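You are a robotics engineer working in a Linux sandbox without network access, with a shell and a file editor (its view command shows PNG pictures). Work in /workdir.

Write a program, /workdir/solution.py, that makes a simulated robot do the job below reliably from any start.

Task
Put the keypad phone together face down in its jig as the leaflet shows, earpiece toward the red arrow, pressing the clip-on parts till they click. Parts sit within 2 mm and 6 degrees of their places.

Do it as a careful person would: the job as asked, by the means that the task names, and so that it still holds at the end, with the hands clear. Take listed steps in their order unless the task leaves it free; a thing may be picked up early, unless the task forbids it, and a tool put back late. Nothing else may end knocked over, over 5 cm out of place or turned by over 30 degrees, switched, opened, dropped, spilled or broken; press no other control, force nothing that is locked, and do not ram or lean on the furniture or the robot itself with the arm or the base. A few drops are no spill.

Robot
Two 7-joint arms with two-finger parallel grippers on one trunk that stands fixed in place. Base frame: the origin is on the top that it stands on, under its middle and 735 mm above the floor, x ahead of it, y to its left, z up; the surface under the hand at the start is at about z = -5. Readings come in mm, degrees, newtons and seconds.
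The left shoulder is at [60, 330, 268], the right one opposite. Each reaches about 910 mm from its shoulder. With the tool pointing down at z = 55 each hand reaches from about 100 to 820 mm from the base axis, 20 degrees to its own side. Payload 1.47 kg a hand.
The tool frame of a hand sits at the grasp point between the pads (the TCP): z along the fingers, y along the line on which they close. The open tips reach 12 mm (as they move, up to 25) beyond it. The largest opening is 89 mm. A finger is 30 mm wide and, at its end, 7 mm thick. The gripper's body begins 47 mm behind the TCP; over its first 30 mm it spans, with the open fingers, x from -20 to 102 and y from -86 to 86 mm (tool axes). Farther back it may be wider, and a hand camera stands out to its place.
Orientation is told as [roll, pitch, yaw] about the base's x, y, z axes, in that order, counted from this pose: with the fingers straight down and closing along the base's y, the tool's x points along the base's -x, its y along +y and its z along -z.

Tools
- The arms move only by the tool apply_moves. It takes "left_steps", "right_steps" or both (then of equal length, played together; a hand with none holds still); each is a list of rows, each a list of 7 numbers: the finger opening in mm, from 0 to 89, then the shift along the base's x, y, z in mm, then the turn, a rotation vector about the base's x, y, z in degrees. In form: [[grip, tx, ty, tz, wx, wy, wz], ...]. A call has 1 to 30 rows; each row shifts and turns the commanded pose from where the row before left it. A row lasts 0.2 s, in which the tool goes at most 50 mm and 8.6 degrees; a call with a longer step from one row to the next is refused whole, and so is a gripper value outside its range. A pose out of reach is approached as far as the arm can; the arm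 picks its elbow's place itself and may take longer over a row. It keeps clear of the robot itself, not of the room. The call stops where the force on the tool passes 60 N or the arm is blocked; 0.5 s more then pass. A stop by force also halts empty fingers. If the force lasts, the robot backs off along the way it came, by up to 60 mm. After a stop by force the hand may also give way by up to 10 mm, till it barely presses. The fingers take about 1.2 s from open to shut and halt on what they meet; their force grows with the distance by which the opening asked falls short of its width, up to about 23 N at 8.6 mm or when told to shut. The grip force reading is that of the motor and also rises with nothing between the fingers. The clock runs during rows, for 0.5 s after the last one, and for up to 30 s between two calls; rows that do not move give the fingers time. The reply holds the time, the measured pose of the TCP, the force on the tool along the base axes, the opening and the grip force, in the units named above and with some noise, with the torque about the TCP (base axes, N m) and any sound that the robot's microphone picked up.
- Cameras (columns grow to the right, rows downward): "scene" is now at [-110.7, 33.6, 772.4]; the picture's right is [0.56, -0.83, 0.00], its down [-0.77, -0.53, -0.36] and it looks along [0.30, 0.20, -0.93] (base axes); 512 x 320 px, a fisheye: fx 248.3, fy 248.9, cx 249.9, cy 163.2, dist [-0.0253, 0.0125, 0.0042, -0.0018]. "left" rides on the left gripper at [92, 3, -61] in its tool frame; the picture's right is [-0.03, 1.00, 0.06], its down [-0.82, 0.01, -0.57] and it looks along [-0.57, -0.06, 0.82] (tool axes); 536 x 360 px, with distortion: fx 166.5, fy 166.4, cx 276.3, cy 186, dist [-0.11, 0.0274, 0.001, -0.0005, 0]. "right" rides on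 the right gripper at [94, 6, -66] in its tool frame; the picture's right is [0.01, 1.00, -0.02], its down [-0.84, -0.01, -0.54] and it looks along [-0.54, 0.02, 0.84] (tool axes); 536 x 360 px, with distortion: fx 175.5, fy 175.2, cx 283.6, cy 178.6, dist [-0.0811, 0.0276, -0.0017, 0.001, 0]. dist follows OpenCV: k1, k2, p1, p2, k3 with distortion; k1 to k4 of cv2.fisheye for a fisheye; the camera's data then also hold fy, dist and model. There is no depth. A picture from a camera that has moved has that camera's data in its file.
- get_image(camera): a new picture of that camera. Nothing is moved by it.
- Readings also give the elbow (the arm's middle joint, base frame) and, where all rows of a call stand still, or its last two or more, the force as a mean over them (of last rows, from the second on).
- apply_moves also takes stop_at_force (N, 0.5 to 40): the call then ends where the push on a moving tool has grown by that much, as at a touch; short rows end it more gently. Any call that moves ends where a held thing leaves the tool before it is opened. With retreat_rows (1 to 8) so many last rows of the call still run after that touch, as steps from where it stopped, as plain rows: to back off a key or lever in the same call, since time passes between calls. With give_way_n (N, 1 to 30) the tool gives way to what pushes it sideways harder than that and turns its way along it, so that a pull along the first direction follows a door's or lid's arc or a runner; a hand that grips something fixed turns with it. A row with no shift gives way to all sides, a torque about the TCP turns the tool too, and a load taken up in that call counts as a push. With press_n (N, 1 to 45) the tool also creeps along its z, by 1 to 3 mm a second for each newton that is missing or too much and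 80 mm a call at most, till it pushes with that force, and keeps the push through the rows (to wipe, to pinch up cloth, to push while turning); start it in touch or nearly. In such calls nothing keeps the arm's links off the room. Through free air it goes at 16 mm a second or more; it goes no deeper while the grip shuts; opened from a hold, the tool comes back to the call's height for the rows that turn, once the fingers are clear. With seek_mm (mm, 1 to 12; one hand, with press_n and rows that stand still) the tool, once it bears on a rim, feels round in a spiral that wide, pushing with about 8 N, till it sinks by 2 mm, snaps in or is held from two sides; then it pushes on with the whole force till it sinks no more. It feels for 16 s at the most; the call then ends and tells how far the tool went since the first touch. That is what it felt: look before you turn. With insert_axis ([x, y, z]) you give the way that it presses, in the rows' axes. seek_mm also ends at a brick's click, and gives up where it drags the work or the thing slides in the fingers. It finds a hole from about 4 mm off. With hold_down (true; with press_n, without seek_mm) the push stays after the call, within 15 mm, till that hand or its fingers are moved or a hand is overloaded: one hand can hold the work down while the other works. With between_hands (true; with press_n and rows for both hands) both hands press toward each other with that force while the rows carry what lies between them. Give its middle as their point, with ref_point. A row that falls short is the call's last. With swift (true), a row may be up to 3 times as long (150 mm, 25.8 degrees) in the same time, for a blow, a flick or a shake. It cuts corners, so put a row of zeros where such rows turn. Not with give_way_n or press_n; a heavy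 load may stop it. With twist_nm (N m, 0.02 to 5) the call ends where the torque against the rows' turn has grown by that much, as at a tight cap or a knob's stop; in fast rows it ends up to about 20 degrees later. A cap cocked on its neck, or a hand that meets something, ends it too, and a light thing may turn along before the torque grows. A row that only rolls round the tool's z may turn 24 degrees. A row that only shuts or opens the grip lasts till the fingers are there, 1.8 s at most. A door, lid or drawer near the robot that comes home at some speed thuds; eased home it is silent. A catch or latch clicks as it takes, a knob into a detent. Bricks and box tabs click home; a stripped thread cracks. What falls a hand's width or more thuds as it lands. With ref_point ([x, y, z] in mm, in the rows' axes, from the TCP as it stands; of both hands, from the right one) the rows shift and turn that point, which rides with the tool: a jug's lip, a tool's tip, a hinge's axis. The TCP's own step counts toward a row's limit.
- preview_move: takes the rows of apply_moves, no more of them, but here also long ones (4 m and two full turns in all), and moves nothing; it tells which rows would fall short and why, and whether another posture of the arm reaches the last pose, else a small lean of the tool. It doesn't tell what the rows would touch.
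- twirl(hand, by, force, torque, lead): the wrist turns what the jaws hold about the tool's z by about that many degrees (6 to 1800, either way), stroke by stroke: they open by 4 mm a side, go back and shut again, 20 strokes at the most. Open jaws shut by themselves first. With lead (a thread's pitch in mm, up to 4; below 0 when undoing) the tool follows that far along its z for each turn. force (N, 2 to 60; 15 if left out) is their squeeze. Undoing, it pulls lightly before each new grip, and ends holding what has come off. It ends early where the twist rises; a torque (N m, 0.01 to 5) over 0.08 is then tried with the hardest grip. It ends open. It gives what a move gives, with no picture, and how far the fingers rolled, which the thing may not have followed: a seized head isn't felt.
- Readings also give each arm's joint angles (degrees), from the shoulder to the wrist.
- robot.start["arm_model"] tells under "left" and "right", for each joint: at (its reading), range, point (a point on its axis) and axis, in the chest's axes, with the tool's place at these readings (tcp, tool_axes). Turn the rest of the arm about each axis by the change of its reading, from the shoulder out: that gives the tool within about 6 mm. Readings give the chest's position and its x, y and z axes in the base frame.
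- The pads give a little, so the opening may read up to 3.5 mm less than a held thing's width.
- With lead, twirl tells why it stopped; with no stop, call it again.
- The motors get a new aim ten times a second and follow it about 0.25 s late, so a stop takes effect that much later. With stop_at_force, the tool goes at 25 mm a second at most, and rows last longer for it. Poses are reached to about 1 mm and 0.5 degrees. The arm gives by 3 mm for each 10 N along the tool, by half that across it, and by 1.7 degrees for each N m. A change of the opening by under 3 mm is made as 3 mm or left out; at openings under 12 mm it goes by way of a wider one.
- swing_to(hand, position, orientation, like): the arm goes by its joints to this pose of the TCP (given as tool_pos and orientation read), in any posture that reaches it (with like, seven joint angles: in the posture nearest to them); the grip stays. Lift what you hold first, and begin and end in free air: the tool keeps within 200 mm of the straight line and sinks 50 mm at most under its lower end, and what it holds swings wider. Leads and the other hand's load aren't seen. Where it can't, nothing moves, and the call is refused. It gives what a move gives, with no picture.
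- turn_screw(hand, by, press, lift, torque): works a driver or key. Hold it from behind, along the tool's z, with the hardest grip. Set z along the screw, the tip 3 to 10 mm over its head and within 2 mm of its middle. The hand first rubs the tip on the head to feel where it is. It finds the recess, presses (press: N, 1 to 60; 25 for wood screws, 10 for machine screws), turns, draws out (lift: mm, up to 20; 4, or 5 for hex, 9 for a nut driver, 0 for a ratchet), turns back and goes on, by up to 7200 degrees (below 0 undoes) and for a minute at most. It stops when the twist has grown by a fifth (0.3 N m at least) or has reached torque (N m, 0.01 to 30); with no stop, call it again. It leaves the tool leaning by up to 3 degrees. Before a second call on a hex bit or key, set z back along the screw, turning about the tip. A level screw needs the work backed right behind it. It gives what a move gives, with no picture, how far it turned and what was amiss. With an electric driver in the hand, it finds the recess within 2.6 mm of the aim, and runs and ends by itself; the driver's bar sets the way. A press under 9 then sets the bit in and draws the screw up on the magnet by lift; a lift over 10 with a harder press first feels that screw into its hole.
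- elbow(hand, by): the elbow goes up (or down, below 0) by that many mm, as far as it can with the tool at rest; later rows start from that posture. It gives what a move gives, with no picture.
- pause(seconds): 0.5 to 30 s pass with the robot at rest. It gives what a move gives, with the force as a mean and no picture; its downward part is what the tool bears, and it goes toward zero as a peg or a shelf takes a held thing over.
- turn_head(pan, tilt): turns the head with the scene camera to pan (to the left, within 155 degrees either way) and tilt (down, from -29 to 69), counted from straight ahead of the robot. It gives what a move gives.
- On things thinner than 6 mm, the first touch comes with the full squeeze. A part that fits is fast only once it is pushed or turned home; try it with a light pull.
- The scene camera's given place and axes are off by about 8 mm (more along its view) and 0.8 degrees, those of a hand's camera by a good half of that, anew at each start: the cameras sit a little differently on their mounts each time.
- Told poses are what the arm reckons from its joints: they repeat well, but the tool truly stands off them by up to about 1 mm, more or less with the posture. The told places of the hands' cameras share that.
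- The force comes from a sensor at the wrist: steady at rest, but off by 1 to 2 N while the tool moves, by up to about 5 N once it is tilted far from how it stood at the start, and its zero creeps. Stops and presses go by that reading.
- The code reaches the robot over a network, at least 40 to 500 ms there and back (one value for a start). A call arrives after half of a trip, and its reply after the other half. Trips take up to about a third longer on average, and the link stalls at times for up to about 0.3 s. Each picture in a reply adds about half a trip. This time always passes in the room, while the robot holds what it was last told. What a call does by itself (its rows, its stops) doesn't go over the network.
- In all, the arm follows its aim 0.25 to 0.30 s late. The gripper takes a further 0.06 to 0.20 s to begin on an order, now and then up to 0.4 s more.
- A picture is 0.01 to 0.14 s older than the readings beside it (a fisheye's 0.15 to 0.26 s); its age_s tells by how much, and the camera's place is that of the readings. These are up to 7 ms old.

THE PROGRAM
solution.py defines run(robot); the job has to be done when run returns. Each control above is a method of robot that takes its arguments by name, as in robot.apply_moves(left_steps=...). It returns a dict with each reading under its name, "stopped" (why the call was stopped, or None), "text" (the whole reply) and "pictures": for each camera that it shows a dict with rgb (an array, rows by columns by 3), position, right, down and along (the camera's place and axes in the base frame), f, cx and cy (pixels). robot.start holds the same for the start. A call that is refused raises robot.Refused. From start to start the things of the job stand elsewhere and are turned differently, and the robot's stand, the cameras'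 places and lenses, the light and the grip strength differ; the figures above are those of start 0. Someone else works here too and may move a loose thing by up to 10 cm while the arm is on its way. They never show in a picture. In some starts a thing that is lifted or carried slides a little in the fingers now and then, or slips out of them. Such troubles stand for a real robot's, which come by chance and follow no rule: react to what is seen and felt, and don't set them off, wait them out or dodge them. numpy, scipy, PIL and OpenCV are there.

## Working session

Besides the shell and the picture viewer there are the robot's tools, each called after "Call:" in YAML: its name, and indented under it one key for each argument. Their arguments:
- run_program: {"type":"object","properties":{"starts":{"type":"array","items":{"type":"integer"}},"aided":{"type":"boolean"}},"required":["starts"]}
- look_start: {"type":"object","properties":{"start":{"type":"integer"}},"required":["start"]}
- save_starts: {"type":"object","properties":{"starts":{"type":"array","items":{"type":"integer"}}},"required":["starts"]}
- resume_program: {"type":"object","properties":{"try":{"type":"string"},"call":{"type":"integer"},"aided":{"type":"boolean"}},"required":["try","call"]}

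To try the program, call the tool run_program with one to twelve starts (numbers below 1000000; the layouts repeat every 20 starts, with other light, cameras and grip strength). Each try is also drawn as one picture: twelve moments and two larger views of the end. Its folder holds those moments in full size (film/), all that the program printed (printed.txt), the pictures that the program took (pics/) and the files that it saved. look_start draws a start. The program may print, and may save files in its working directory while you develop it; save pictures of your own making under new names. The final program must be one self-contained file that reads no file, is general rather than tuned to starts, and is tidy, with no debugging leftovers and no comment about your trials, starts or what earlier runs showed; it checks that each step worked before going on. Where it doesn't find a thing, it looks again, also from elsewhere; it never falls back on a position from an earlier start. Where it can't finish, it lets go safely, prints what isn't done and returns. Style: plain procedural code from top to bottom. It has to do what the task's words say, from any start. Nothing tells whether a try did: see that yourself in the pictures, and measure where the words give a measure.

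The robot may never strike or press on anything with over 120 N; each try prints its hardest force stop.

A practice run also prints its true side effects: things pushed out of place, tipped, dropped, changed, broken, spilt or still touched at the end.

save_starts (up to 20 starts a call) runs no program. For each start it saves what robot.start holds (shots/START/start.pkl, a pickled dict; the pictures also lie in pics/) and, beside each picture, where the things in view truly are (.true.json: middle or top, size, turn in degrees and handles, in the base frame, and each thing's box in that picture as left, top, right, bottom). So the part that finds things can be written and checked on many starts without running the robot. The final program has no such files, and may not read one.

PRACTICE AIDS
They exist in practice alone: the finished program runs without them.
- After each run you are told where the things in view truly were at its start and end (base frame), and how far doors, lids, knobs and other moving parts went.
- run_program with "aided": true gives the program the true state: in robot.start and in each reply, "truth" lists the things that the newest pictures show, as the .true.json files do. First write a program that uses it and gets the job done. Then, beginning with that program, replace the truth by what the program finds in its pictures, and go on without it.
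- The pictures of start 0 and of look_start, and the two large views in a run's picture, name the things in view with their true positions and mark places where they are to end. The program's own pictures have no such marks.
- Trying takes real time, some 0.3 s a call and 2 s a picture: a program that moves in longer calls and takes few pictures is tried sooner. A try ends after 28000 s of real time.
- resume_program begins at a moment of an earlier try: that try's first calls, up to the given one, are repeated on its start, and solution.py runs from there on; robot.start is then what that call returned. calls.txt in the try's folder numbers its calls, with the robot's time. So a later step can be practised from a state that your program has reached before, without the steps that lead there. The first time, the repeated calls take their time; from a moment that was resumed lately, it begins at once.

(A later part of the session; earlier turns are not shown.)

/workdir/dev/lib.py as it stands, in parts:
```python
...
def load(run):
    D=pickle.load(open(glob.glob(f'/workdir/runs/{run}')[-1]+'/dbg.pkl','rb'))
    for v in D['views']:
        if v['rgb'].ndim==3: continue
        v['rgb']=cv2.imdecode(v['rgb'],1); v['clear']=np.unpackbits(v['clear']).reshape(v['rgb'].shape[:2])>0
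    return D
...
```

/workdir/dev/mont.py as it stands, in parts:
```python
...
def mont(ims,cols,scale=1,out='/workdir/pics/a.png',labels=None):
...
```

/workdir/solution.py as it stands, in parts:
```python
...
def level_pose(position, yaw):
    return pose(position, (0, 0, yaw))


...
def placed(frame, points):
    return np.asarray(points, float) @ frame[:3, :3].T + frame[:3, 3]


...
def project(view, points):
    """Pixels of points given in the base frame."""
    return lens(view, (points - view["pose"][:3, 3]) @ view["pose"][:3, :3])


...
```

```bash
cd /workdir && sed -n 200,300p solution.py; cat dev/orth.py; cat dev/mont.py; ls *.png dev/*.png out 2>/dev/null | head -80
```

```text
        u = x * gain + 2 * k[2] * x * y + k[3] * (r2 + 2 * x * x)
        v = y * gain + k[2] * (r2 + 2 * y * y) + 2 * k[3] * x * y
    return np.stack([view["f"] * u + view["cx"], view["fy"] * v + view["cy"]], -1)


def project(view, points):
    """Pixels of points given in the base frame."""
    return lens(view, (points - view["pose"][:3, 3]) @ view["pose"][:3, :3])


def draw(things, to_pixels, eye, size):
    """Face labels of (name, pose) things seen from the eye.

    A label is 3 * paint, + 1 or 2 on side walls, + OWN on the last thing; it is HIDDEN where others cover
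    that thing. Walls are cut into slices, and slices and lids are painted from the lowest up.
    """
    layers = []
    for index, (name, frame) in enumerate(things):
        viewer = placed(np.linalg.inv(frame), eye)
        level = middle_of(name, frame)[2] + abs(SIZES[name][2] / 2 - viewer[2])
        for part in SHAPES[name]:
            label = 3 * part["paint"] + OWN * (index == len(things) - 1)
            cuts = np.linspace(part["foot"], part["top"], 1 + int(np.ceil((part["top"] - part["foot"]) / 2.5)))
            ring, following = part["points"], part["following"]
            pixels = to_pixels(placed(frame, np.stack([at_height(ring, z) for z in cuts])))
            pixels = np.round(pixels * 16).astype(np.int32)
            side, line = ring[following] - ring, viewer[:2] - ring
            facing = side[:, 1] * line[:, 0] > side[:, 0] * line[:, 1]
            across = np.abs(side[:, 0]) > np.abs(side[:, 1])
            for below, above, z in zip(pixels, pixels[1:], (cuts[1:] + cuts[:-1]) / 2):
                walls = np.stack([above, above[following], below[following], below], 1)
                layers.append((level - abs(z - viewer[2]), walls[facing & across], label + 1))
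                layers.append((level - abs(z - viewer[2]), walls[facing & ~across], label + 2))
            if not part["foot"] <= viewer[2] <= part["top"]:
                end = -1 if viewer[2] > part["top"] else 0
                if end or len(cuts) > 1:
                    layers.append((level - abs(cuts[end] - viewer[2]), np.split(pixels[end], part["breaks"]), label))
    labels, own = np.zeros((2, *size[::-1]), np.uint8)
    for _, polygons, label in sorted(layers, key=lambda layer: layer[0]):
        if len(polygons):
            cv2.fillPoly(labels, polygons, label, shift=4)
            if label >= OWN and len(things) > 1:
                cv2.fillPoly(own, polygons, OWN, shift=4)
    labels[labels < own] = HIDDEN
    return labels


# ---------------------------------------------------------------- the steps of the leaflet

def fitting(host, seat, depth, tips, pat, jaws=(90, 270), repeats=360, shift=(0, 0), slack=6, lead=0, squeeze=0,
            hollow=0, clips=False, thin=False):
    """How a part goes in.

    host, seat: the part that guides it, and its place over the jig's plate; depth: how far it sinks in.
    tips, shift: how far above its foot and off its middle the fingers take it; jaws: their yaws.
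    pat: the height, over its foot, at which shut fingers meet it; repeats: the turn after which it is the same.
    slack: how much the fingers may open at the seat; lead: how far ahead of it its way in begins.
    squeeze: how much a soft part may be narrowed; hollow: how far its pedestal may reach up into it.
    clips: whether it has to be pressed till it clicks; thin: whether it can only be taken while it lies flat.
    """
    return {"host": host, "seat": pose(np.add(seat, (0, 0, PLATE))), "depth": depth, "tips": tips, "pat": pat,
            "jaws": jaws, "repeats": repeats, "shift": shift, "slack": slack, "lead": lead,
            "squeeze": squeeze, "hollow": hollow, "clips": clips, "thin": thin}


STEPS = {
    "front shell": fitting("jig", (0, 0, 0), 3, 0.7, 2.2, thin=True),
    "red call key": fitting("front shell", (-17.5, -4, 0), 2, 2.2, 7.7, jaws=(0, 180), repeats=180, shift=(8, 0)),
    "green call key": fitting("front shell", (17.5, -4, 0), 2, 2.2, 7.7, jaws=(0, 180), repeats=180, shift=(-8, 0)),
    "round menu key": fitting("front shell", (0, -4, 0), 2, 2.2, 7.7, jaws=(0, 180), repeats=3),
    "keypad": fitting("front shell", (0, -33.5, 0), 2, 1.5, 7.7, squeeze=1),
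    "display": fitting("front shell", (0, 28.1, 0), 2, 4, 7.7),
    "earpiece": fitting("front shell", (0, 55, 2.2), 2, 1.7, 5.7, jaws=(90,), repeats=180, shift=(0, 9.5), slack=3,
                        lead=20),
    "circuit board": fitting("front shell", (0, 0, 7.9), 3, -2, 3.2, thin=True),
    "ringer speaker": fitting("circuit board", (0, -42, 10), 2, 2.2, 5.3, repeats=180, clips=True),
    "camera": fitting("circuit board", (0, 45.2, 10), 2, 2.2, 5.4, repeats=90, clips=True),
    "rear frame": fitting("front shell", (0, 0, 4.8), 5, 0.7, 7.8, hollow=8, clips=True),
    "battery": fitting("rear frame", (0, 2.1, 12.9), 5.4, 0.7, 6, clips=True),
    "back cover": fitting("rear frame", (0, 0, 12.7), 5.4, 0.7, 8, hollow=7, clips=True),
}
HOSTS = {step["host"] for step in STEPS.values()}


# ---------------------------------------------------------------- fitting a shape to pictures

TILE = 4
SHADE_POWERS = {"front shell": 0.55, "circuit board": 0.9, "battery": 0.75}


def coverage(view, things, low, size, shrink):
    """The faces that things show in a window of the picture, and how much of each pixel they fill."""
    fine = int(np.clip(np.sqrt(5e5 / size.prod()), 3, 8))
    labels = draw(things, lambda points: (project(view, points) - low + 0.5) * fine / shrink - 0.5,
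                  view["pose"][:3, 3], size * fine)
    faces = np.flatnonzero(np.bincount(labels[::3, ::3].ravel()))
    blur = np.hypot(view["blur"] / shrink, 0.6)
    shares = [cv2.resize(cv2.compare(labels, int(face), cv2.CMP_EQ), size, interpolation=cv2.INTER_AREA)
              for face in faces]
    return faces, np.stack([cv2.GaussianBlur(share / np.float32(255), (0, 0), blur) for share in shares])

import sys;sys.path.insert(0,'/workdir/dev')
from geo import *; from mont import mont
S=pickle.load(open('/workdir/dev/s52.pkl','rb'))
d,T=start(52)
def frame(n,z):
    a=np.radians(T[n]['yaw']); return np.array([*T[n]['centre'][:2],z]),np.array([np.cos(a),np.sin(a),0]),np.array([-np.sin(a),np.cos(a),0])
def orth(n,z,k=10,idx=None,gain=1,mean=True):
    c,u,v=frame(n,z); W,H=np.array(T[n]['size'][:2])+14
    ims=[]
    for i,s in enumerate(S):
        if (idx is None and s['tag']==n) or (idx and i in idx):
            im=plane(s['pic'],c-v*H/2-u*W/2,v/k,u/k,int(H*k),int(W*k)).astype(float); m=cv2.erode((im.sum(2)>0).astype(np.uint8),np.ones((15,15)))
            im[m==0]=np.nan; ims.append(im)
    im=np.clip(np.nan_to_num((np.nanmean if mean else np.nanmedian)(ims,0))*gain,0,255).astype(np.uint8)
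    for y in range(-90,91,5):
        X=int((y+H/2)*k); cv2.line(im,(X,0),(X,12),(255,0,0)); 
        if y%10==0: cv2.putText(im,str(y),(X-10,26),0,0.45,(255,0,0))
        for x in range(-60,61,5): cv2.circle(im,(X,int((x+W/2)*k)),1,(0,255,255),-1)
    for x in range(-60,61,10): cv2.putText(im,str(x),(2,int((x+W/2)*k)+4),0,0.45,(255,0,0))
    return im
if __name__=='__main__':
    mont([orth('front shell',15,12,gain=1.9),orth('green circuit board',15,12,gain=1.3)],1)
    mont([orth('rear frame',27,12,gain=1.9),orth('rear frame',20.5,12,gain=1.9)],1,out='/workdir/pics/b.png')
    mont([orth('phone jig',24,9,mean=False),orth('orange back cover',21,12)],1,out='/workdir/pics/c.png')
import pickle,sys,cv2,numpy as np
def mont(ims,cols,scale=1,out='/workdir/pics/a.png',labels=None):
    ims=[cv2.resize(i,None,fx=scale,fy=scale,interpolation=cv2.INTER_CUBIC) if scale!=1 else i.copy() for i in ims]
    ims=[np.dstack([i]*3) if i.ndim==2 else i for i in ims]
    H=max(i.shape[0] for i in ims);W=max(i.shape[1] for i in ims)
    rows=-(-len(ims)//cols); M=np.zeros((rows*H,cols*W,3),np.uint8)
    for k,i in enumerate(ims):
        i=np.ascontiguousarray(np.clip(i,0,255).astype(np.uint8))
        if labels is not None: cv2.putText(i,str(labels[k]),(3,14),0,0.45,(255,255,0),1)
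        M[k//cols*H:k//cols*H+i.shape[0],k%cols*W:k%cols*W+i.shape[1]]=i
    cv2.imwrite(out,M[...,::-1])
if __name__=='__main__':
    S=pickle.load(open(sys.argv[1]+'/shots.pkl','rb'))
    idx=eval(sys.argv[2])
    mont([S[i]['pic']['rgb'][::-1,::-1] for i in idx],int(sys.argv[3]),float(sys.argv[4]),labels=[f"{i} {S[i]['tag']}" for i in idx],out=sys.argv[5] if len(sys.argv)>5 else '/workdir/pics/a.png')
```

```bash
cd /workdir && cat > dev/inner.py <<'E'
import sys,json,glob,cv2,numpy as np
sys.path[:0]=['/workdir','/workdir/dev']
import solution as S
from mont import mont
def things(st):
    T={}
    for f in glob.glob(f'shots/{st}/pics/*.true.json'):
        for t in json.load(open(f))['things']: T[t['name']]=t
    return T
def views(d):
    for f in sorted(glob.glob(d+'/pics/*_left.json')+glob.glob(d+'/pics/*_right.json'),key=lambda f:int(f.split('/')[-1].split('_')[0])):
        v=json.load(open(f)); P=np.eye(4); P[:3,:3]=np.array([v['right'],v['down'],v['along']]).T; P[:3,3]=v['position']; v['pose']=P
        v['file']=f[:-5]+'.png'; v['n']=int(f.split('/')[-1].split('_')[0]); yield v
def orth(v,J,z,k=3.2):
    xs,ys=np.meshgrid(np.arange(-40,40,1/k),np.arange(88,-72,-1/k))
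    pts=S.placed(J,np.stack([xs,ys,np.full_like(xs,z)],-1))
    px=S.project(v,pts).astype(np.float32)
    return cv2.remap(cv2.imread(v['file'])[...,::-1],px[...,0],px[...,1],cv2.INTER_CUBIC)
if __name__=='__main__':
    A=[];B=[];LA=[];LB=[]
    for d in sorted(glob.glob('runs/064_start*')):
        st=d.split('start')[1]; j=things(st)['phone jig']; J=S.level_pose((*j['centre'][:2],j['foot_top_z'][0]),j['yaw'])
        near=[]
        for v in views(d):
            c=S.placed(J,(0,0,24)); r=c-v['pose'][:3,3]
            if np.linalg.norm(r)<190 and r@v['pose'][:3,2]/np.linalg.norm(r)>0.7:
                im=orth(v,J,24).astype(float); ph=im[80:480,48:208]
                g=((ph[...,1]>1.2*ph[...,0])&(ph[...,1]>1.12*ph[...,2])).mean()
                near.append((v,g,im))
        print(st,[(v['n'],round(g,2)) for v,g,_ in near])
E
python3 dev/inner.py
```

```text
700 [(34, np.float64(0.0)), (36, np.float64(0.0)), (39, np.float64(0.0)), (41, np.float64(0.0)), (44, np.float64(0.0)), (46, np.float64(0.0)), (50, np.float64(0.0)), (53, np.float64(0.0)), (82, np.float64(0.0)), (84, np.float64(0.0)), (87, np.float64(0.0)), (89, np.float64(0.0)), (91, np.float64(0.0)), (94, np.float64(0.0)), (98, np.float64(0.0)), (100, np.float64(0.0)), (109, np.float64(0.0)), (111, np.float64(0.0)), (136, np.float64(0.0)), (145, np.float64(0.0)), (147, np.float64(0.0)), (174, np.float64(0.0)), (182, np.float64(0.0)), (186, np.float64(0.0)), (188, np.float64(0.0)), (226, np.float64(0.04)), (232, np.float64(0.04)), (236, np.float64(0.03)), (238, np.float64(0.04)), (256, np.float64(0.04)), (259, np.float64(0.05)), (279, np.float64(0.04)), (284, np.float64(0.04)), (288, np.float64(0.03)), (290, np.float64(0.04)), (313, np.float64(0.04)), (315, np.float64(0.04)), (337, np.float64(0.05)), (350, np.float64(0.03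)), (352, np.float64(0.04)), (374, np.float64(0.04)), (376, np.float64(0.05)), (407, np.float64(0.05)), (415, np.float64(0.03)), (417, np.float64(0.04)), (443, np.float64(0.03)), (448, np.float64(0.04)), (458, np.float64(0.04)), (494, np.float64(0.52)), (502, np.float64(0.63)), (505, np.float64(0.62)), (529, np.float64(0.38)), (534, np.float64(0.5)), (538, np.float64(0.55)), (540, np.float64(0.54)), (555, np.float64(0.43)), (570, np.float64(0.24)), (577, np.float64(0.28)), (581, np.float64(0.53)), (583, np.float64(0.51)), (613, np.float64(0.0)), (622, np.float64(0.0)), (624, np.float64(0.0)), (658, np.float64(0.01)), (666, np.float64(0.0)), (668, np.float64(0.0)), (706, np.float64(0.0)), (708, np.float64(0.0)), (726, np.float64(0.0)), (732, np.float64(0.0)), (734, np.float64(0.0))]
702 [(35, np.float64(0.0)), (37, np.float64(0.0)), (40, np.float64(0.0)), (42, np.float64(0.0)), (45, np.float64(0.0)), (47, np.float64(0.0)), (51, np.float64(0.0)), (54, np.float64(0.0)), (83, np.float64(0.0)), (85, np.float64(0.0)), (88, np.float64(0.0)), (90, np.float64(0.0)), (92, np.float64(0.0)), (95, np.float64(0.0)), (102, np.float64(0.0)), (105, np.float64(0.0)), (113, np.float64(0.0)), (115, np.float64(0.0)), (122, np.float64(0.0)), (134, np.float64(0.0)), (145, np.float64(0.0)), (147, np.float64(0.0)), (179, np.float64(0.0)), (185, np.float64(0.0)), (189, np.float64(0.0)), (195, np.float64(0.0)), (217, np.float64(0.0)), (219, np.float64(0.0)), (243, np.float64(0.03)), (249, np.float64(0.04)), (253, np.float64(0.03)), (255, np.float64(0.04)), (290, np.float64(0.02)), (296, np.float64(0.03)), (300, np.float64(0.03)), (302, np.float64(0.03)), (321, np.float64(0.04)), (323, np.float64(0.04)), (347, np.float64(0.04)), (357, np.float64(0.03)), (359, np.float64(0.04)), (378, np.float64(0.03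)), (380, np.float64(0.04)), (398, np.float64(0.03)), (407, np.float64(0.03)), (409, np.float64(0.03)), (431, np.float64(0.03)), (433, np.float64(0.03)), (463, np.float64(0.02)), (468, np.float64(0.02)), (475, np.float64(0.02)), (488, np.float64(0.05)), (512, np.float64(0.46)), (523, np.float64(0.47)), (525, np.float64(0.48)), (549, np.float64(0.16)), (554, np.float64(0.21)), (558, np.float64(0.38)), (560, np.float64(0.29)), (568, np.float64(0.35)), (586, np.float64(0.42)), (588, np.float64(0.39)), (590, np.float64(0.37)), (595, np.float64(0.27)), (631, np.float64(0.38)), (633, np.float64(0.35)), (655, np.float64(0.28)), (662, np.float64(0.28)), (666, np.float64(0.2)), (668, np.float64(0.34)), (689, np.float64(0.46)), (691, np.float64(0.45)), (717, np.float64(0.0)), (725, np.float64(0.0)), (727, np.float64(0.0)), (766, np.float64(0.0)), (776, np.float64(0.0)), (778, np.float64(0.0)), (806, np.float64(0.0)), (812, np.float64(0.0)), (814, np.float64(0.0))]
703 [(34, np.float64(0.0)), (36, np.float64(0.0)), (39, np.float64(0.0)), (41, np.float64(0.0)), (44, np.float64(0.0)), (46, np.float64(0.0)), (50, np.float64(0.0)), (53, np.float64(0.0)), (83, np.float64(0.0)), (85, np.float64(0.0)), (88, np.float64(0.0)), (90, np.float64(0.0)), (92, np.float64(0.0)), (95, np.float64(0.0)), (102, np.float64(0.0)), (105, np.float64(0.0)), (120, np.float64(0.0)), (122, np.float64(0.0)), (126, np.float64(0.0)), (129, np.float64(0.0)), (145, np.float64(0.0)), (167, np.float64(0.0)), (169, np.float64(0.0)), (199, np.float64(0.0)), (205, np.float64(0.0)), (209, np.float64(0.0)), (211, np.float64(0.0)), (236, np.float64(0.05)), (244, np.float64(0.04)), (248, np.float64(0.03)), (250, np.float64(0.04)), (278, np.float64(0.04)), (283, np.float64(0.04)), (288, np.float64(0.03)), (290, np.float64(0.04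)), (314, np.float64(0.04)), (330, np.float64(0.03)), (332, np.float64(0.04)), (359, np.float64(0.03)), (367, np.float64(0.04)), (369, np.float64(0.05)), (401, np.float64(0.04)), (406, np.float64(0.04)), (416, np.float64(0.03)), (418, np.float64(0.03)), (422, np.float64(0.03)), (435, np.float64(0.04)), (449, np.float64(0.46)), (458, np.float64(0.47)), (460, np.float64(0.47)), (484, np.float64(0.38)), (491, np.float64(0.4)), (498, np.float64(0.19)), (500, np.float64(0.4)), (535, np.float64(0.32)), (541, np.float64(0.33)), (545, np.float64(0.23)), (547, np.float64(0.36)), (570, np.float64(0.01)), (576, np.float64(0.0)), (578, np.float64(0.0)), (611, np.float64(0.0)), (619, np.float64(0.0)), (621, np.float64(0.0)), (658, np.float64(0.0)), (660, np.float64(0.0)), (677, np.float64(0.0)), (686, np.float64(0.0)), (688, np.float64(0.0))]
704 [(28, np.float64(0.0)), (30, np.float64(0.0)), (33, np.float64(0.0)), (35, np.float64(0.0)), (38, np.float64(0.0)), (40, np.float64(0.0)), (44, np.float64(0.0)), (47, np.float64(0.0)), (77, np.float64(0.0)), (79, np.float64(0.0)), (82, np.float64(0.0)), (84, np.float64(0.0)), (87, np.float64(0.0)), (89, np.float64(0.0)), (93, np.float64(0.0)), (95, np.float64(0.0)), (107, np.float64(0.0)), (109, np.float64(0.0)), (113, np.float64(0.0)), (130, np.float64(0.0)), (149, np.float64(0.0)), (151, np.float64(0.0)), (181, np.float64(0.0)), (187, np.float64(0.0)), (194, np.float64(0.0)), (196, np.float64(0.0)), (215, np.float64(0.0)), (220, np.float64(0.0)), (239, np.float64(0.03)), (246, np.float64(0.04)), (250, np.float64(0.02)), (253, np.float64(0.04)), (290, np.float64(0.02)), (295, np.float64(0.03)), (299, np.float64(0.03)), (302, np.float64(0.03)), (321, np.float64(0.04)), (323, np.float64(0.04)), (344, np.float64(0.04)), (352, np.float64(0.03)),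 (354, np.float64(0.04)), (377, np.float64(0.04)), (379, np.float64(0.04)), (397, np.float64(0.04)), (405, np.float64(0.04)), (407, np.float64(0.04)), (429, np.float64(0.04)), (431, np.float64(0.04)), (451, np.float64(0.03)), (456, np.float64(0.03)), (464, np.float64(0.03)), (466, np.float64(0.03)), (478, np.float64(0.04)), (492, np.float64(0.04)), (502, np.float64(0.55)), (511, np.float64(0.52)), (513, np.float64(0.55)), (528, np.float64(0.57)), (530, np.float64(0.55)), (548, np.float64(0.3)), (555, np.float64(0.43)), (559, np.float64(0.5)), (561, np.float64(0.47)), (585, np.float64(0.33)), (599, np.float64(0.17)), (604, np.float64(0.22)), (608, np.float64(0.46)), (610, np.float64(0.45)), (640, np.float64(0.0)), (651, np.float64(0.0)), (653, np.float64(0.0)), (688, np.float64(0.0)), (698, np.float64(0.0)), (700, np.float64(0.0)), (732, np.float64(0.0)), (742, np.float64(0.0)), (744, np.float64(0.0))]
705 [(25, np.float64(0.0)), (27, np.float64(0.0)), (33, np.float64(0.0)), (36, np.float64(0.0)), (38, np.float64(0.0)), (41, np.float64(0.0)), (45, np.float64(0.0)), (48, np.float64(0.0)), (78, np.float64(0.0)), (80, np.float64(0.0)), (83, np.float64(0.0)), (89, np.float64(0.0)), (91, np.float64(0.0)), (94, np.float64(0.0)), (98, np.float64(0.0)), (100, np.float64(0.0)), (112, np.float64(0.0)), (118, np.float64(0.0)), (124, np.float64(0.0)), (136, np.float64(0.0)), (145, np.float64(0.0)), (147, np.float64(0.0)), (174, np.float64(0.0)), (180, np.float64(0.0)), (184, np.float64(0.0)), (186, np.float64(0.0)), (205, np.float64(0.0)), (207, np.float64(0.0)), (229, np.float64(0.03)), (237, np.float64(0.05)), (241, np.float64(0.03)), (243, np.float64(0.04)), (281, np.float64(0.03)), (288, np.float64(0.03)), (293, np.float64(0.03)), (295, np.float64(0.03)), (317, np.float64(0.03)),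 (319, np.float64(0.04)), (343, np.float64(0.04)), (357, np.float64(0.03)), (359, np.float64(0.03)), (382, np.float64(0.04)), (384, np.float64(0.05)), (402, np.float64(0.03)), (410, np.float64(0.05)), (412, np.float64(0.05)), (437, np.float64(0.04)), (439, np.float64(0.04)), (465, np.float64(0.03)), (473, np.float64(0.03)), (482, np.float64(0.03)), (496, np.float64(0.01)), (520, np.float64(0.55)), (538, np.float64(0.54)), (540, np.float64(0.54)), (562, np.float64(0.58)), (564, np.float64(0.57)), (584, np.float64(0.44)), (589, np.float64(0.5)), (593, np.float64(0.24)), (595, np.float64(0.51)), (604, np.float64(0.41)), (619, np.float64(0.48)), (621, np.float64(0.47)), (641, np.float64(0.37)), (648, np.float64(0.39)), (654, np.float64(0.42)), (680, np.float64(0.02)), (686, np.float64(0.0)), (688, np.float64(0.0)), (715, np.float64(0.0)), (717, np.float64(0.0)), (739, np.float64(0.0)), (749, np.float64(0.0)), (751, np.float64(0.0)), (774, np.float64(0.0)), (776, np.float64(0.0)), (796, np.float64(0.0)), (805, np.float64(0.0)), (807, np.float64(0.0))]
706 [(34, np.float64(0.0)), (36, np.float64(0.0)), (39, np.float64(0.0)), (41, np.float64(0.0)), (44, np.float64(0.0)), (46, np.float64(0.0)), (53, np.float64(0.0)), (56, np.float64(0.0)), (89, np.float64(0.0)), (91, np.float64(0.0)), (94, np.float64(0.0)), (96, np.float64(0.0)), (98, np.float64(0.0)), (101, np.float64(0.0)), (105, np.float64(0.0)), (107, np.float64(0.0)), (119, np.float64(0.0)), (121, np.float64(0.0)), (140, np.float64(0.0)), (173, np.float64(0.0)), (175, np.float64(0.0)), (183, np.float64(0.0)), (196, np.float64(0.0)), (198, np.float64(0.0)), (227, np.float64(0.0)), (232, np.float64(0.0)), (236, np.float64(0.0)), (238, np.float64(0.0)), (268, np.float64(0.03)), (273, np.float64(0.03)), (277, np.float64(0.03)),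 (279, np.float64(0.03)), (302, np.float64(0.04)), (304, np.float64(0.04)), (330, np.float64(0.0)), (336, np.float64(0.03)), (340, np.float64(0.04)), (342, np.float64(0.03)), (378, np.float64(0.03)), (380, np.float64(0.03)), (402, np.float64(0.03)), (410, np.float64(0.03)), (412, np.float64(0.03)), (444, np.float64(0.03)), (452, np.float64(0.03)), (454, np.float64(0.03)), (476, np.float64(0.03)), (478, np.float64(0.04)), (502, np.float64(0.03)), (507, np.float64(0.03)), (514, np.float64(0.03)), (527, np.float64(0.02)), (537, np.float64(0.54)), (546, np.float64(0.51)), (548, np.float64(0.51)), (575, np.float64(0.19)), (582, np.float64(0.31)), (585, np.float64(0.46)), (587, np.float64(0.37)), (617, np.float64(0.41)), (622, np.float64(0.42)), (626, np.float64(0.24)), (628, np.float64(0.45)), (657, np.float64(0.37)), (659, np.float64(0.41)), (677, np.float64(0.0)), (683, np.float64(0.0)), (685, np.float64(0.0)), (722, np.float64(0.0)), (728, np.float64(0.0)), (730, np.float64(0.0)), (759, np.float64(0.0)), (765, np.float64(0.0)), (767, np.float64(0.0))]
707 [(36, np.float64(0.0)), (39, np.float64(0.0)), (45, np.float64(0.0)), (47, np.float64(0.0)), (50, np.float64(0.0)), (52, np.float64(0.0)), (56, np.float64(0.0)), (59, np.float64(0.0)), (88, np.float64(0.0)), (91, np.float64(0.0)), (93, np.float64(0.0)), (95, np.float64(0.0)), (98, np.float64(0.0)), (100, np.float64(0.0)), (107, np.float64(0.0)), (110, np.float64(0.0)), (118, np.float64(0.0)), (120, np.float64(0.0)), (139, np.float64(0.01)), (150, np.float64(0.0)), (152, np.float64(0.0)), (184, np.float64(0.02)), (190, np.float64(0.01)), (197, np.float64(0.0)), (199, np.float64(0.0)), (221, np.float64(0.0)), (227, np.float64(0.0)), (249, np.float64(0.02)), (255, np.float64(0.03)), (259, np.float64(0.03)), (261, np.float64(0.03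)), (288, np.float64(0.01)), (293, np.float64(0.02)), (298, np.float64(0.04)), (303, np.float64(0.02)), (325, np.float64(0.04)), (327, np.float64(0.04)), (346, np.float64(0.05)), (355, np.float64(0.04)), (357, np.float64(0.04)), (379, np.float64(0.03)), (381, np.float64(0.03)), (401, np.float64(0.03)), (412, np.float64(0.03)), (414, np.float64(0.03)), (433, np.float64(0.03)), (435, np.float64(0.04)), (457, np.float64(0.03)), (462, np.float64(0.03)), (471, np.float64(0.03)), (484, np.float64(0.04)), (514, np.float64(0.52)), (522, np.float64(0.51)), (524, np.float64(0.52)), (555, np.float64(0.29)), (561, np.float64(0.39)), (568, np.float64(0.25)), (570, np.float64(0.48)), (591, np.float64(0.25)), (614, np.float64(0.17)), (622, np.float64(0.22)), (626, np.float64(0.46)), (628, np.float64(0.41)), (664, np.float64(0.02)), (674, np.float64(0.01)), (676, np.float64(0.01)), (709, np.float64(0.0)), (711, np.float64(0.0)), (716, np.float64(0.0)), (718, np.float64(0.0)), (738, np.float64(0.0)), (747, np.float64(0.0)), (749, np.float64(0.0)), (775, np.float64(0.0)), (777, np.float64(0.0)), (795, np.float64(0.0)), (804, np.float64(0.0)), (806, np.float64(0.0))]
709 [(31, np.float64(0.0)), (33, np.float64(0.0)), (36, np.float64(0.0)), (39, np.float64(0.0)), (41, np.float64(0.0)), (44, np.float64(0.0)), (48, np.float64(0.0)), (51, np.float64(0.0)), (81, np.float64(0.0)), (83, np.float64(0.0)), (86, np.float64(0.0)), (88, np.float64(0.0)), (91, np.float64(0.0)), (93, np.float64(0.0)), (100, np.float64(0.0)), (103, np.float64(0.0)), (118, np.float64(0.0)), (120, np.float64(0.0)), (124, np.float64(0.0)), (127, np.float64(0.0)), (141, np.float64(0.0)), (159, np.float64(0.0)), (161, np.float64(0.0)), (196, np.float64(0.0)), (204, np.float64(0.0)), (208, np.float64(0.0)), (214, np.float64(0.0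)), (239, np.float64(0.06)), (244, np.float64(0.06)), (248, np.float64(0.03)), (250, np.float64(0.05)), (269, np.float64(0.04)), (271, np.float64(0.04)), (296, np.float64(0.03)), (302, np.float64(0.04)), (306, np.float64(0.04)), (308, np.float64(0.04)), (331, np.float64(0.05)), (333, np.float64(0.06)), (357, np.float64(0.06)), (365, np.float64(0.05)), (367, np.float64(0.06)), (392, np.float64(0.06)), (403, np.float64(0.06)), (408, np.float64(0.07)), (443, np.float64(0.02)), (448, np.float64(0.02)), (457, np.float64(0.02)), (467, np.float64(0.02)), (481, np.float64(0.07)), (484, np.float64(0.06)), (496, np.float64(0.49)), (505, np.float64(0.52)), (507, np.float64(0.51)), (528, np.float64(0.52)), (531, np.float64(0.5)), (552, np.float64(0.24)), (557, np.float64(0.38)), (562, np.float64(0.45)), (564, np.float64(0.42)), (578, np.float64(0.25)), (592, np.float64(0.36)), (597, np.float64(0.38)), (601, np.float64(0.26)), (603, np.float64(0.42)), (633, np.float64(0.0)), (646, np.float64(0.0)), (648, np.float64(0.0)), (679, np.float64(0.0)), (685, np.float64(0.0)), (687, np.float64(0.0)), (715, np.float64(0.0)), (727, np.float64(0.0)), (729, np.float64(0.0))]
711 [(34, np.float64(0.0)), (36, np.float64(0.0)), (39, np.float64(0.0)), (41, np.float64(0.0)), (44, np.float64(0.0)), (46, np.float64(0.0)), (53, np.float64(0.0)), (56, np.float64(0.0)), (89, np.float64(0.0)), (91, np.float64(0.0)), (94, np.float64(0.0)), (96, np.float64(0.0)), (98, np.float64(0.0)), (101, np.float64(0.0)), (108, np.float64(0.0)), (111, np.float64(0.0)), (161, np.float64(0.0)), (163, np.float64(0.0)), (173, np.float64(0.0)), (188, np.float64(0.0)), (202, np.float64(0.0)), (208, np.float64(0.0)), (229, np.float64(0.0)), (232, np.float64(0.0)), (257, np.float64(0.0)), (263, np.float64(0.0)), (267, np.float64(0.0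)), (269, np.float64(0.0)), (294, np.float64(0.04)), (299, np.float64(0.03)), (303, np.float64(0.03)), (305, np.float64(0.03)), (315, np.float64(0.03)), (321, np.float64(0.04)), (325, np.float64(0.03)), (341, np.float64(0.03)), (385, np.float64(0.03)), (387, np.float64(0.03)), (389, np.float64(0.03)), (391, np.float64(0.03)), (393, np.float64(0.03)), (395, np.float64(0.04)), (413, np.float64(0.04)), (415, np.float64(0.05)), (432, np.float64(0.04)), (434, np.float64(0.04)), (436, np.float64(0.04)), (438, np.float64(0.04)), (440, np.float64(0.04)), (446, np.float64(0.0)), (455, np.float64(0.04)), (458, np.float64(0.05)), (464, np.float64(0.03)), (477, np.float64(0.03)), (487, np.float64(0.03)), (489, np.float64(0.03)), (526, np.float64(0.04)), (528, np.float64(0.04)), (550, np.float64(0.01)), (555, np.float64(0.03)), (559, np.float64(0.04)), (561, np.float64(0.03)), (579, np.float64(0.04)), (581, np.float64(0.04)), (605, np.float64(0.04)), (616, np.float64(0.03)), (622, np.float64(0.04)), (648, np.float64(0.03)), (659, np.float64(0.04)), (661, np.float64(0.04)), (690, np.float64(0.03)), (695, np.float64(0.03)), (699, np.float64(0.02)), (701, np.float64(0.03)), (731, np.float64(0.5)), (739, np.float64(0.54)), (741, np.float64(0.52)), (764, np.float64(0.21)), (770, np.float64(0.35)), (777, np.float64(0.44)), (779, np.float64(0.38)), (803, np.float64(0.35)), (819, np.float64(0.14)), (826, np.float64(0.21)), (830, np.float64(0.46)), (832, np.float64(0.42)), (859, np.float64(0.46)), (861, np.float64(0.46)), (880, np.float64(0.0)), (890, np.float64(0.0)), (892, np.float64(0.0)), (918, np.float64(0.0)), (927, np.float64(0.0)), (929, np.float64(0.0)), (969, np.float64(0.0)), (981, np.float64(0.0)), (983, np.float64(0.0))]
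716 [(35, np.float64(0.0)), (37, np.float64(0.0)), (40, np.float64(0.0)), (42, np.float64(0.0)), (45, np.float64(0.0)), (47, np.float64(0.0)), (54, np.float64(0.0)), (57, np.float64(0.0)), (87, np.float64(0.0)), (89, np.float64(0.0)), (92, np.float64(0.0)), (94, np.float64(0.0)), (96, np.float64(0.0)), (99, np.float64(0.0)), (106, np.float64(0.0)), (109, np.float64(0.0)), (120, np.float64(0.0)), (126, np.float64(0.0)), (132, np.float64(0.0)), (144, np.float64(0.0)), (155, np.float64(0.0)), (157, np.float64(0.0)), (184, np.float64(0.0)), (189, np.float64(0.0)), (193, np.float64(0.0)), (196, np.float64(0.0)), (221, np.float64(0.04)), (228, np.float64(0.03)), (233, np.float64(0.03)), (235, np.float64(0.03)), (250, np.float64(0.04)), (252, np.float64(0.04)), (275, np.float64(0.02)), (280, np.float64(0.03)), (284, np.float64(0.03)), (286, np.float64(0.03)), (305, np.float64(0.04)), (308, np.float64(0.04)), (337, np.float64(0.04)), (348, np.float64(0.03)), (350, np.float64(0.04)), (369, np.float64(0.03)), (371, np.float64(0.03)), (389, np.float64(0.04)), (402, np.float64(0.03)), (404, np.float64(0.04)), (426, np.float64(0.04)), (428, np.float64(0.04)), (452, np.float64(0.03)), (457, np.float64(0.03)), (467, np.float64(0.03)), (476, np.float64(0.02)), (492, np.float64(0.46)), (500, np.float64(0.5)), (502, np.float64(0.48)), (528, np.float64(0.52)), (530, np.float64(0.5)), (548, np.float64(0.25)), (553, np.float64(0.36)), (557, np.float64(0.46)), (559, np.float64(0.4)), (602, np.float64(0.18)), (609, np.float64(0.21)), (613, np.float64(0.42)), (615, np.float64(0.38)), (646, np.float64(0.01)), (657, np.float64(0.0)), (659, np.float64(0.0)), (692, np.float64(0.0)), (697, np.float64(0.0)), (730, np.float64(0.0)), (732, np.float64(0.0)), (734, np.float64(0.0)), (736, np.float64(0.0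)), (739, np.float64(0.0)), (743, np.float64(0.0)), (763, np.float64(0.0)), (765, np.float64(0.0)), (791, np.float64(0.0)), (797, np.float64(0.0)), (799, np.float64(0.0)), (834, np.float64(0.0)), (844, np.float64(0.0)), (846, np.float64(0.0))]
717 [(32, np.float64(0.0)), (34, np.float64(0.0)), (37, np.float64(0.0)), (39, np.float64(0.0)), (42, np.float64(0.0)), (44, np.float64(0.0)), (48, np.float64(0.0)), (51, np.float64(0.0)), (81, np.float64(0.0)), (84, np.float64(0.0)), (87, np.float64(0.0)), (89, np.float64(0.0)), (92, np.float64(0.0)), (94, np.float64(0.0)), (98, np.float64(0.0)), (100, np.float64(0.0)), (112, np.float64(0.0)), (118, np.float64(0.0)), (140, np.float64(0.0)), (156, np.float64(0.0)), (158, np.float64(0.0)), (189, np.float64(0.0)), (195, np.float64(0.0)), (199, np.float64(0.0)), (202, np.float64(0.0)), (229, np.float64(0.04)), (234, np.float64(0.03)), (239, np.float64(0.03)), (241, np.float64(0.03)), (256, np.float64(0.04)), (258, np.float64(0.05)), (285, np.float64(0.02)), (290, np.float64(0.03)), (297, np.float64(0.04)), (303, np.float64(0.04)), (325, np.float64(0.04)), (327, np.float64(0.04)), (347, np.float64(0.04)), (358, np.float64(0.03)), (360, np.float64(0.04)), (385, np.float64(0.04)), (397, np.float64(0.04)), (402, np.float64(0.04)), (428, np.float64(0.02)), (434, np.float64(0.02)), (450, np.float64(0.04)), (453, np.float64(0.04)), (457, np.float64(0.03)), (483, np.float64(0.46)), (491, np.float64(0.53)), (493, np.float64(0.48)), (512, np.float64(0.45)), (514, np.float64(0.44)), (534, np.float64(0.19)), (539, np.float64(0.27)), (543, np.float64(0.39)), (545, np.float64(0.34)), (574, np.float64(0.26)), (579, np.float64(0.27)), (584, np.float64(0.34)), (586, np.float64(0.27)), (619, np.float64(0.01)), (625, np.float64(0.0)), (627, np.float64(0.0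)), (658, np.float64(0.0)), (660, np.float64(0.0)), (684, np.float64(0.0)), (693, np.float64(0.0)), (695, np.float64(0.0)), (722, np.float64(0.0)), (724, np.float64(0.0)), (748, np.float64(0.0)), (756, np.float64(0.0)), (761, np.float64(0.0))]
718 [(32, np.float64(0.0)), (34, np.float64(0.0)), (37, np.float64(0.0)), (39, np.float64(0.0)), (42, np.float64(0.0)), (44, np.float64(0.0)), (48, np.float64(0.0)), (51, np.float64(0.0)), (76, np.float64(0.0)), (78, np.float64(0.0)), (81, np.float64(0.0)), (83, np.float64(0.0)), (86, np.float64(0.0)), (88, np.float64(0.0)), (95, np.float64(0.0)), (98, np.float64(0.0)), (141, np.float64(0.0)), (143, np.float64(0.0)), (149, np.float64(0.0)), (153, np.float64(0.0)), (164, np.float64(0.0)), (180, np.float64(0.0)), (185, np.float64(0.0)), (204, np.float64(0.0)), (206, np.float64(0.0)), (226, np.float64(0.0)), (233, np.float64(0.0)), (237, np.float64(0.0)), (239, np.float64(0.0)), (264, np.float64(0.04)), (269, np.float64(0.04)), (274, np.float64(0.03)), (276, np.float64(0.04)), (308, np.float64(0.04)), (313, np.float64(0.04)), (317, np.float64(0.03)), (319, np.float64(0.04)), (344, np.float64(0.05)), (354, np.float64(0.04)), (356, np.float64(0.04)), (380, np.float64(0.04)), (389, np.float64(0.05)), (391, np.float64(0.05)), (420, np.float64(0.04)), (425, np.float64(0.04)), (432, np.float64(0.04)), (440, np.float64(0.03)), (454, np.float64(0.04)), (500, np.float64(0.05)), (502, np.float64(0.05)), (507, np.float64(0.05)), (534, np.float64(0.03)), (545, np.float64(0.04)), (555, np.float64(0.05)), (557, np.float64(0.05)), (578, np.float64(0.52)), (586, np.float64(0.54)), (588, np.float64(0.55)), (617, np.float64(0.4)), (622, np.float64(0.46)), (629, np.float64(0.23)), (631, np.float64(0.46)), (660, np.float64(0.52)), (662, np.float64(0.5)),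 (686, np.float64(0.47)), (688, np.float64(0.46)), (691, np.float64(0.29)), (713, np.float64(0.21)), (716, np.float64(0.45)), (718, np.float64(0.43)), (720, np.float64(0.44)), (722, np.float64(0.41)), (745, np.float64(0.47)), (747, np.float64(0.46)), (776, np.float64(0.16)), (783, np.float64(0.21)), (787, np.float64(0.45)), (789, np.float64(0.43)), (825, np.float64(0.0)), (834, np.float64(0.0)), (836, np.float64(0.0)), (871, np.float64(0.0)), (877, np.float64(0.0)), (879, np.float64(0.0)), (916, np.float64(0.0)), (928, np.float64(0.0)), (930, np.float64(0.0))]
```

```bash
cd /workdir && python3 - <<'E'
import sys,glob
sys.path[:0]=['/workdir','/workdir/dev']
from inner import *
A=[];B=[];C=[];LA=[];LB=[];LC=[]
for d in sorted(glob.glob('runs/064_start*')):
    st=d.split('start')[1]; j=things(st)['phone jig']; J=S.level_pose((*j['centre'][:2],j['foot_top_z'][0]),j['yaw'])
    near=[]
    for v in views(d):
        c=S.placed(J,(0,0,24)); r=c-v['pose'][:3,3]
        if np.linalg.norm(r)<190 and r@v['pose'][:3,2]/np.linalg.norm(r)>0.7:
            im=orth(v,J,24).astype(float); ph=im[80:480,48:208]
            g=((ph[...,1]>1.2*ph[...,0])&(ph[...,1]>1.12*ph[...,2])).mean()
            near.append((v,g,im))
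    gi=[i for i,(v,g,_) in enumerate(near) if g>0.12]
    for L,LL,i in ((A,LA,gi[0]-1),(B,LB,gi[-1])):
        L.append(np.clip(near[i][2]*1.15,0,255).astype(np.uint8)); LL.append(f"{st} #{near[i][0]['n']}")
mont(A,6,out='pics/inner_a.png',labels=LA); mont(B,6,out='pics/inner_b.png',labels=LB)
E
```

```text
(no output)
```

View /workdir/pics/inner_a.png

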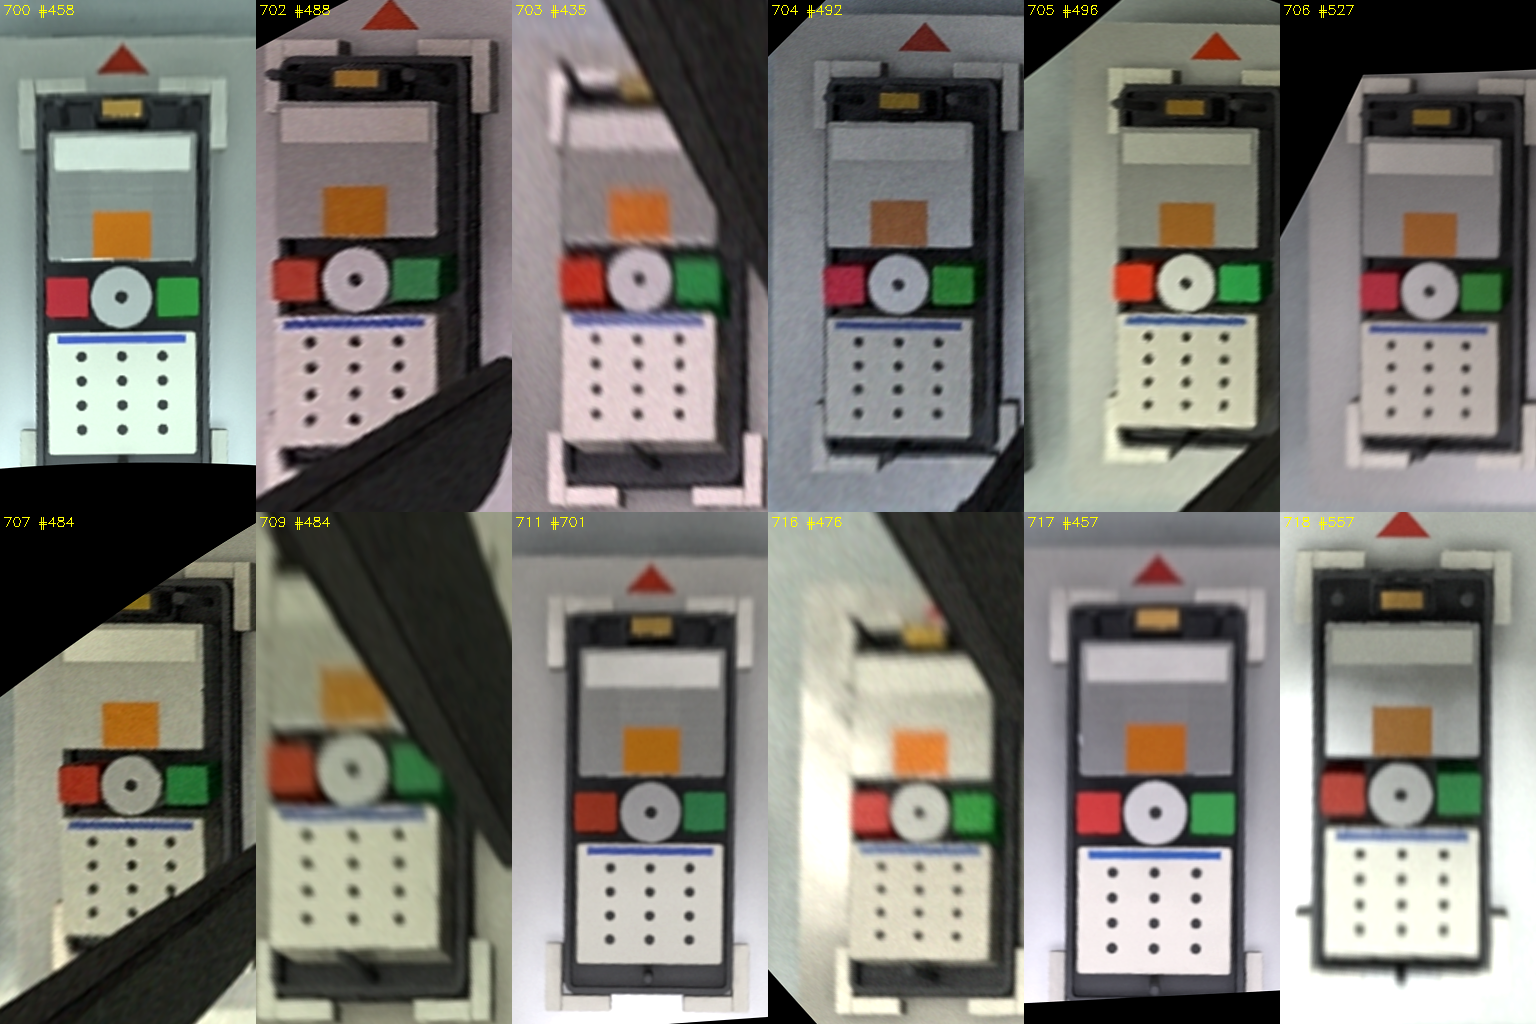

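View /workdir/pics/inner_b.png

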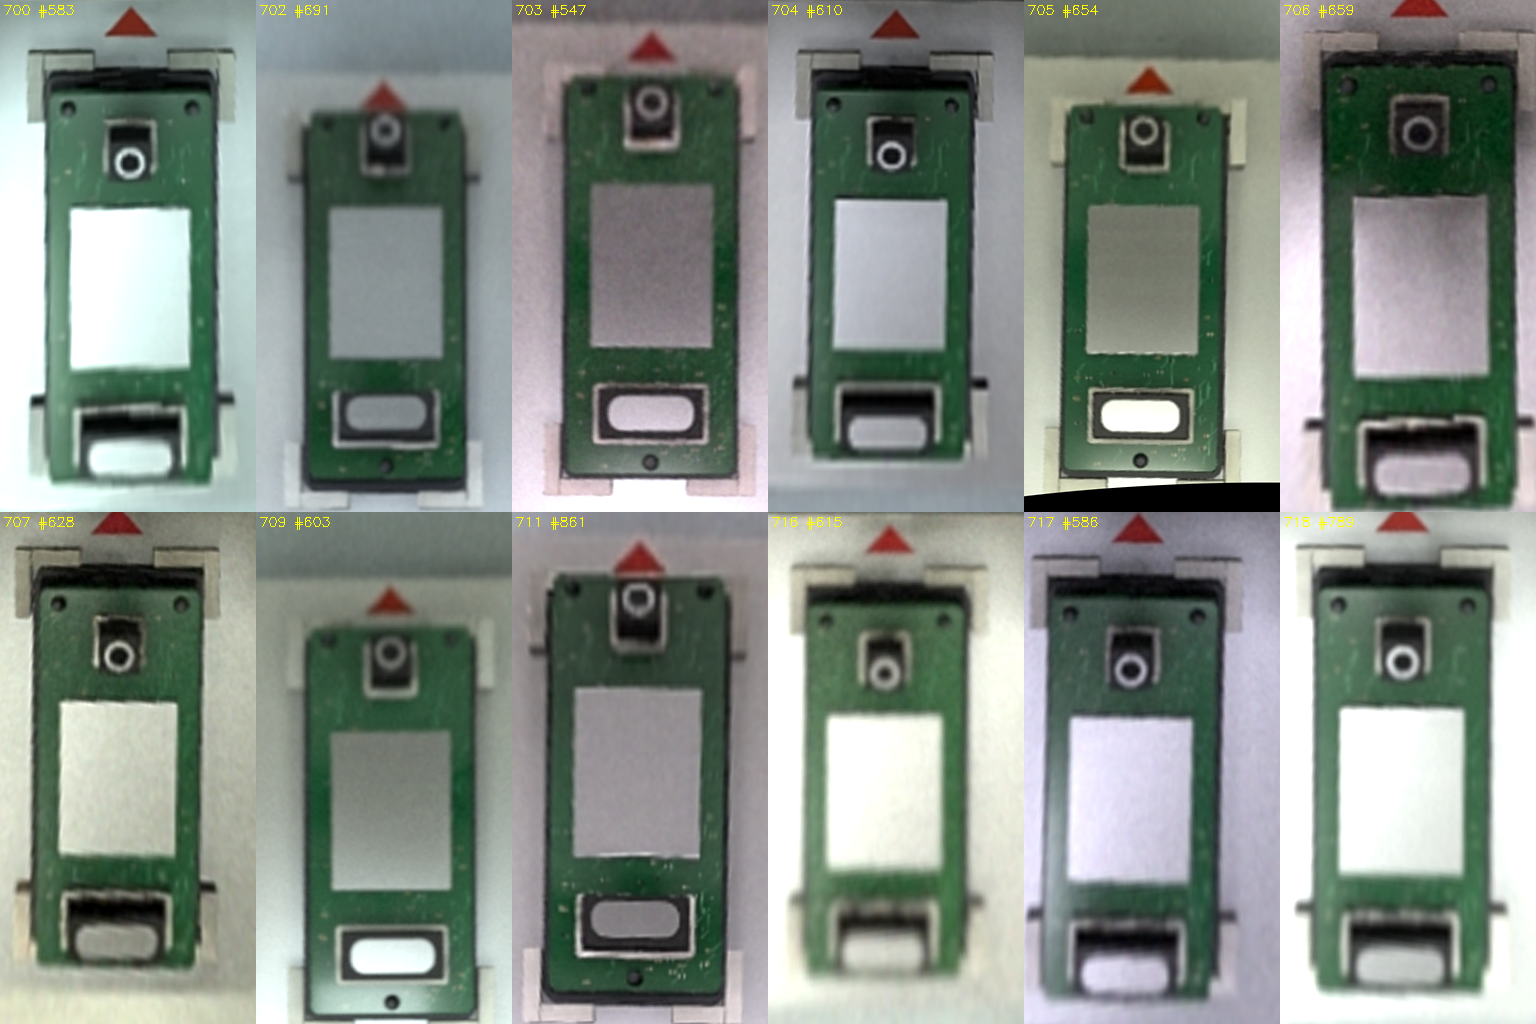

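```bash
cd /workdir && python3 - <<'E'
import sys,glob
sys.path[:0]=['/workdir','/workdir/dev']
from inner import *
j=things(709)['phone jig']; J=S.level_pose((*j['centre'][:2],j['foot_top_z'][0]),j['yaw'])
V=[v for v in views('runs/064_start709') if v['n'] in (448,457,467,481)]
mont([orth(v,J,24) for v in V],4,out='pics/inner_c.png',labels=[v['n'] for v in V])
A=[];L=[]
for d in sorted(glob.glob('runs/064_start*')):
    st=d.split('start')[1]; t=things(st)['keypad phone leaflet']; c=np.array(t['centre'])
    F=S.level_pose(c,t['yaw'])
    box=S.placed(F,[(x,0,z) for x in(-195,195) for z in (-100,110)])
    best=None
    for v in views(d):
        loc=(box-v['pose'][:3,3])@v['pose'][:3,:3]
        if (loc[:,2]<0.35*np.linalg.norm(loc,axis=1)).any(): continue
        px=S.project(v,box)
        ins=((px>0)&(px<(536,360))).all(1).sum()
        s=(ins,cv2.contourArea(cv2.convexHull(px.astype(np.float32))))
        if best is None or s>best[0]: best=(s,v)
    print(st,t['centre'],t['size'],t['yaw'],best and (best[0],best[1]['file']))
    A.append(cv2.imread(f'{d}/pics/000_scene.png')[...,::-1]); L.append(st)
mont(A,3,out='pics/inner_d.png',labels=L)
E
ls pics | head -50 | tr '\n' ' '; ls runs/064_start711/film; grep -il leaflet dev/*.py
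```

```text
700 [584.0, -23.0, 128.0] [418.0, 192.0, 264.0] -96.0 ((np.int64(4), 24012.467349563027), 'runs/064_start700/pics/000_right.png')
702 [598.0, 69.0, 121.0] [410.0, 188.0, 259.0] -84.0 ((np.int64(4), 15380.771289197728), 'runs/064_start702/pics/000_left.png')
703 [614.0, -19.0, 120.0] [394.0, 181.0, 249.0] -96.0 ((np.int64(4), 17719.935295283096), 'runs/064_start703/pics/000_right.png')
704 [589.0, 36.0, 129.0] [410.0, 188.0, 259.0] -89.0 ((np.int64(4), 11586.712359306868), 'runs/064_start704/pics/000_left.png')
705 [570.0, 8.0, 129.0] [411.0, 188.0, 260.0] -88.0 ((np.int64(4), 13560.696049223538), 'runs/064_start705/pics/000_right.png')
706 [599.0, -10.0, 116.0] [399.0, 183.0, 252.0] -87.0 ((np.int64(4), 9942.379436854273), 'runs/064_start706/pics/000_right.png')
707 [561.0, -2.0, 119.0] [393.0, 180.0, 248.0] -92.0 ((np.int64(3), 57239.8703087162), 'runs/064_start707/pics/000_left.png')
709 [607.0, 7.0, 123.0] [409.0, 188.0, 259.0] -93.0 ((np.int64(4), 31389.468030441087), 'runs/064_start709/pics/000_right.png')
711 [606.0, -8.0, 115.0] [390.0, 179.0, 246.0] -88.0 ((np.int64(4), 11990.72160175792), 'runs/064_start711/pics/000_right.png')
716 [574.0, -6.0, 116.0] [398.0, 183.0, 252.0] -92.0 ((np.int64(4), 13159.166677803267), 'runs/064_start716/pics/000_right.png')
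717 [612.0, 62.0, 129.0] [420.0, 192.0, 265.0] -96.0 ((np.int64(4), 9632.88133027358), 'runs/064_start717/pics/000_right.png')
718 [640.0, -57.0, 115.0] [392.0, 180.0, 247.0] -92.0 ((np.int64(4), 9215.121603110107), 'runs/064_start718/pics/000_left.png')
a.png b.png c.png inner_a.png inner_b.png inner_c.png inner_d.png 00_0s.png
01_38s.png
02_91s.png
03_132s.png
04_263s.png
05_362s.png
06_561s.png
07_802s.png
08_993s.png
09_1164s.png
10_1432s.png
11_1590s.png
dev/e1.py
dev/final_064.py
dev/tab2.py
```

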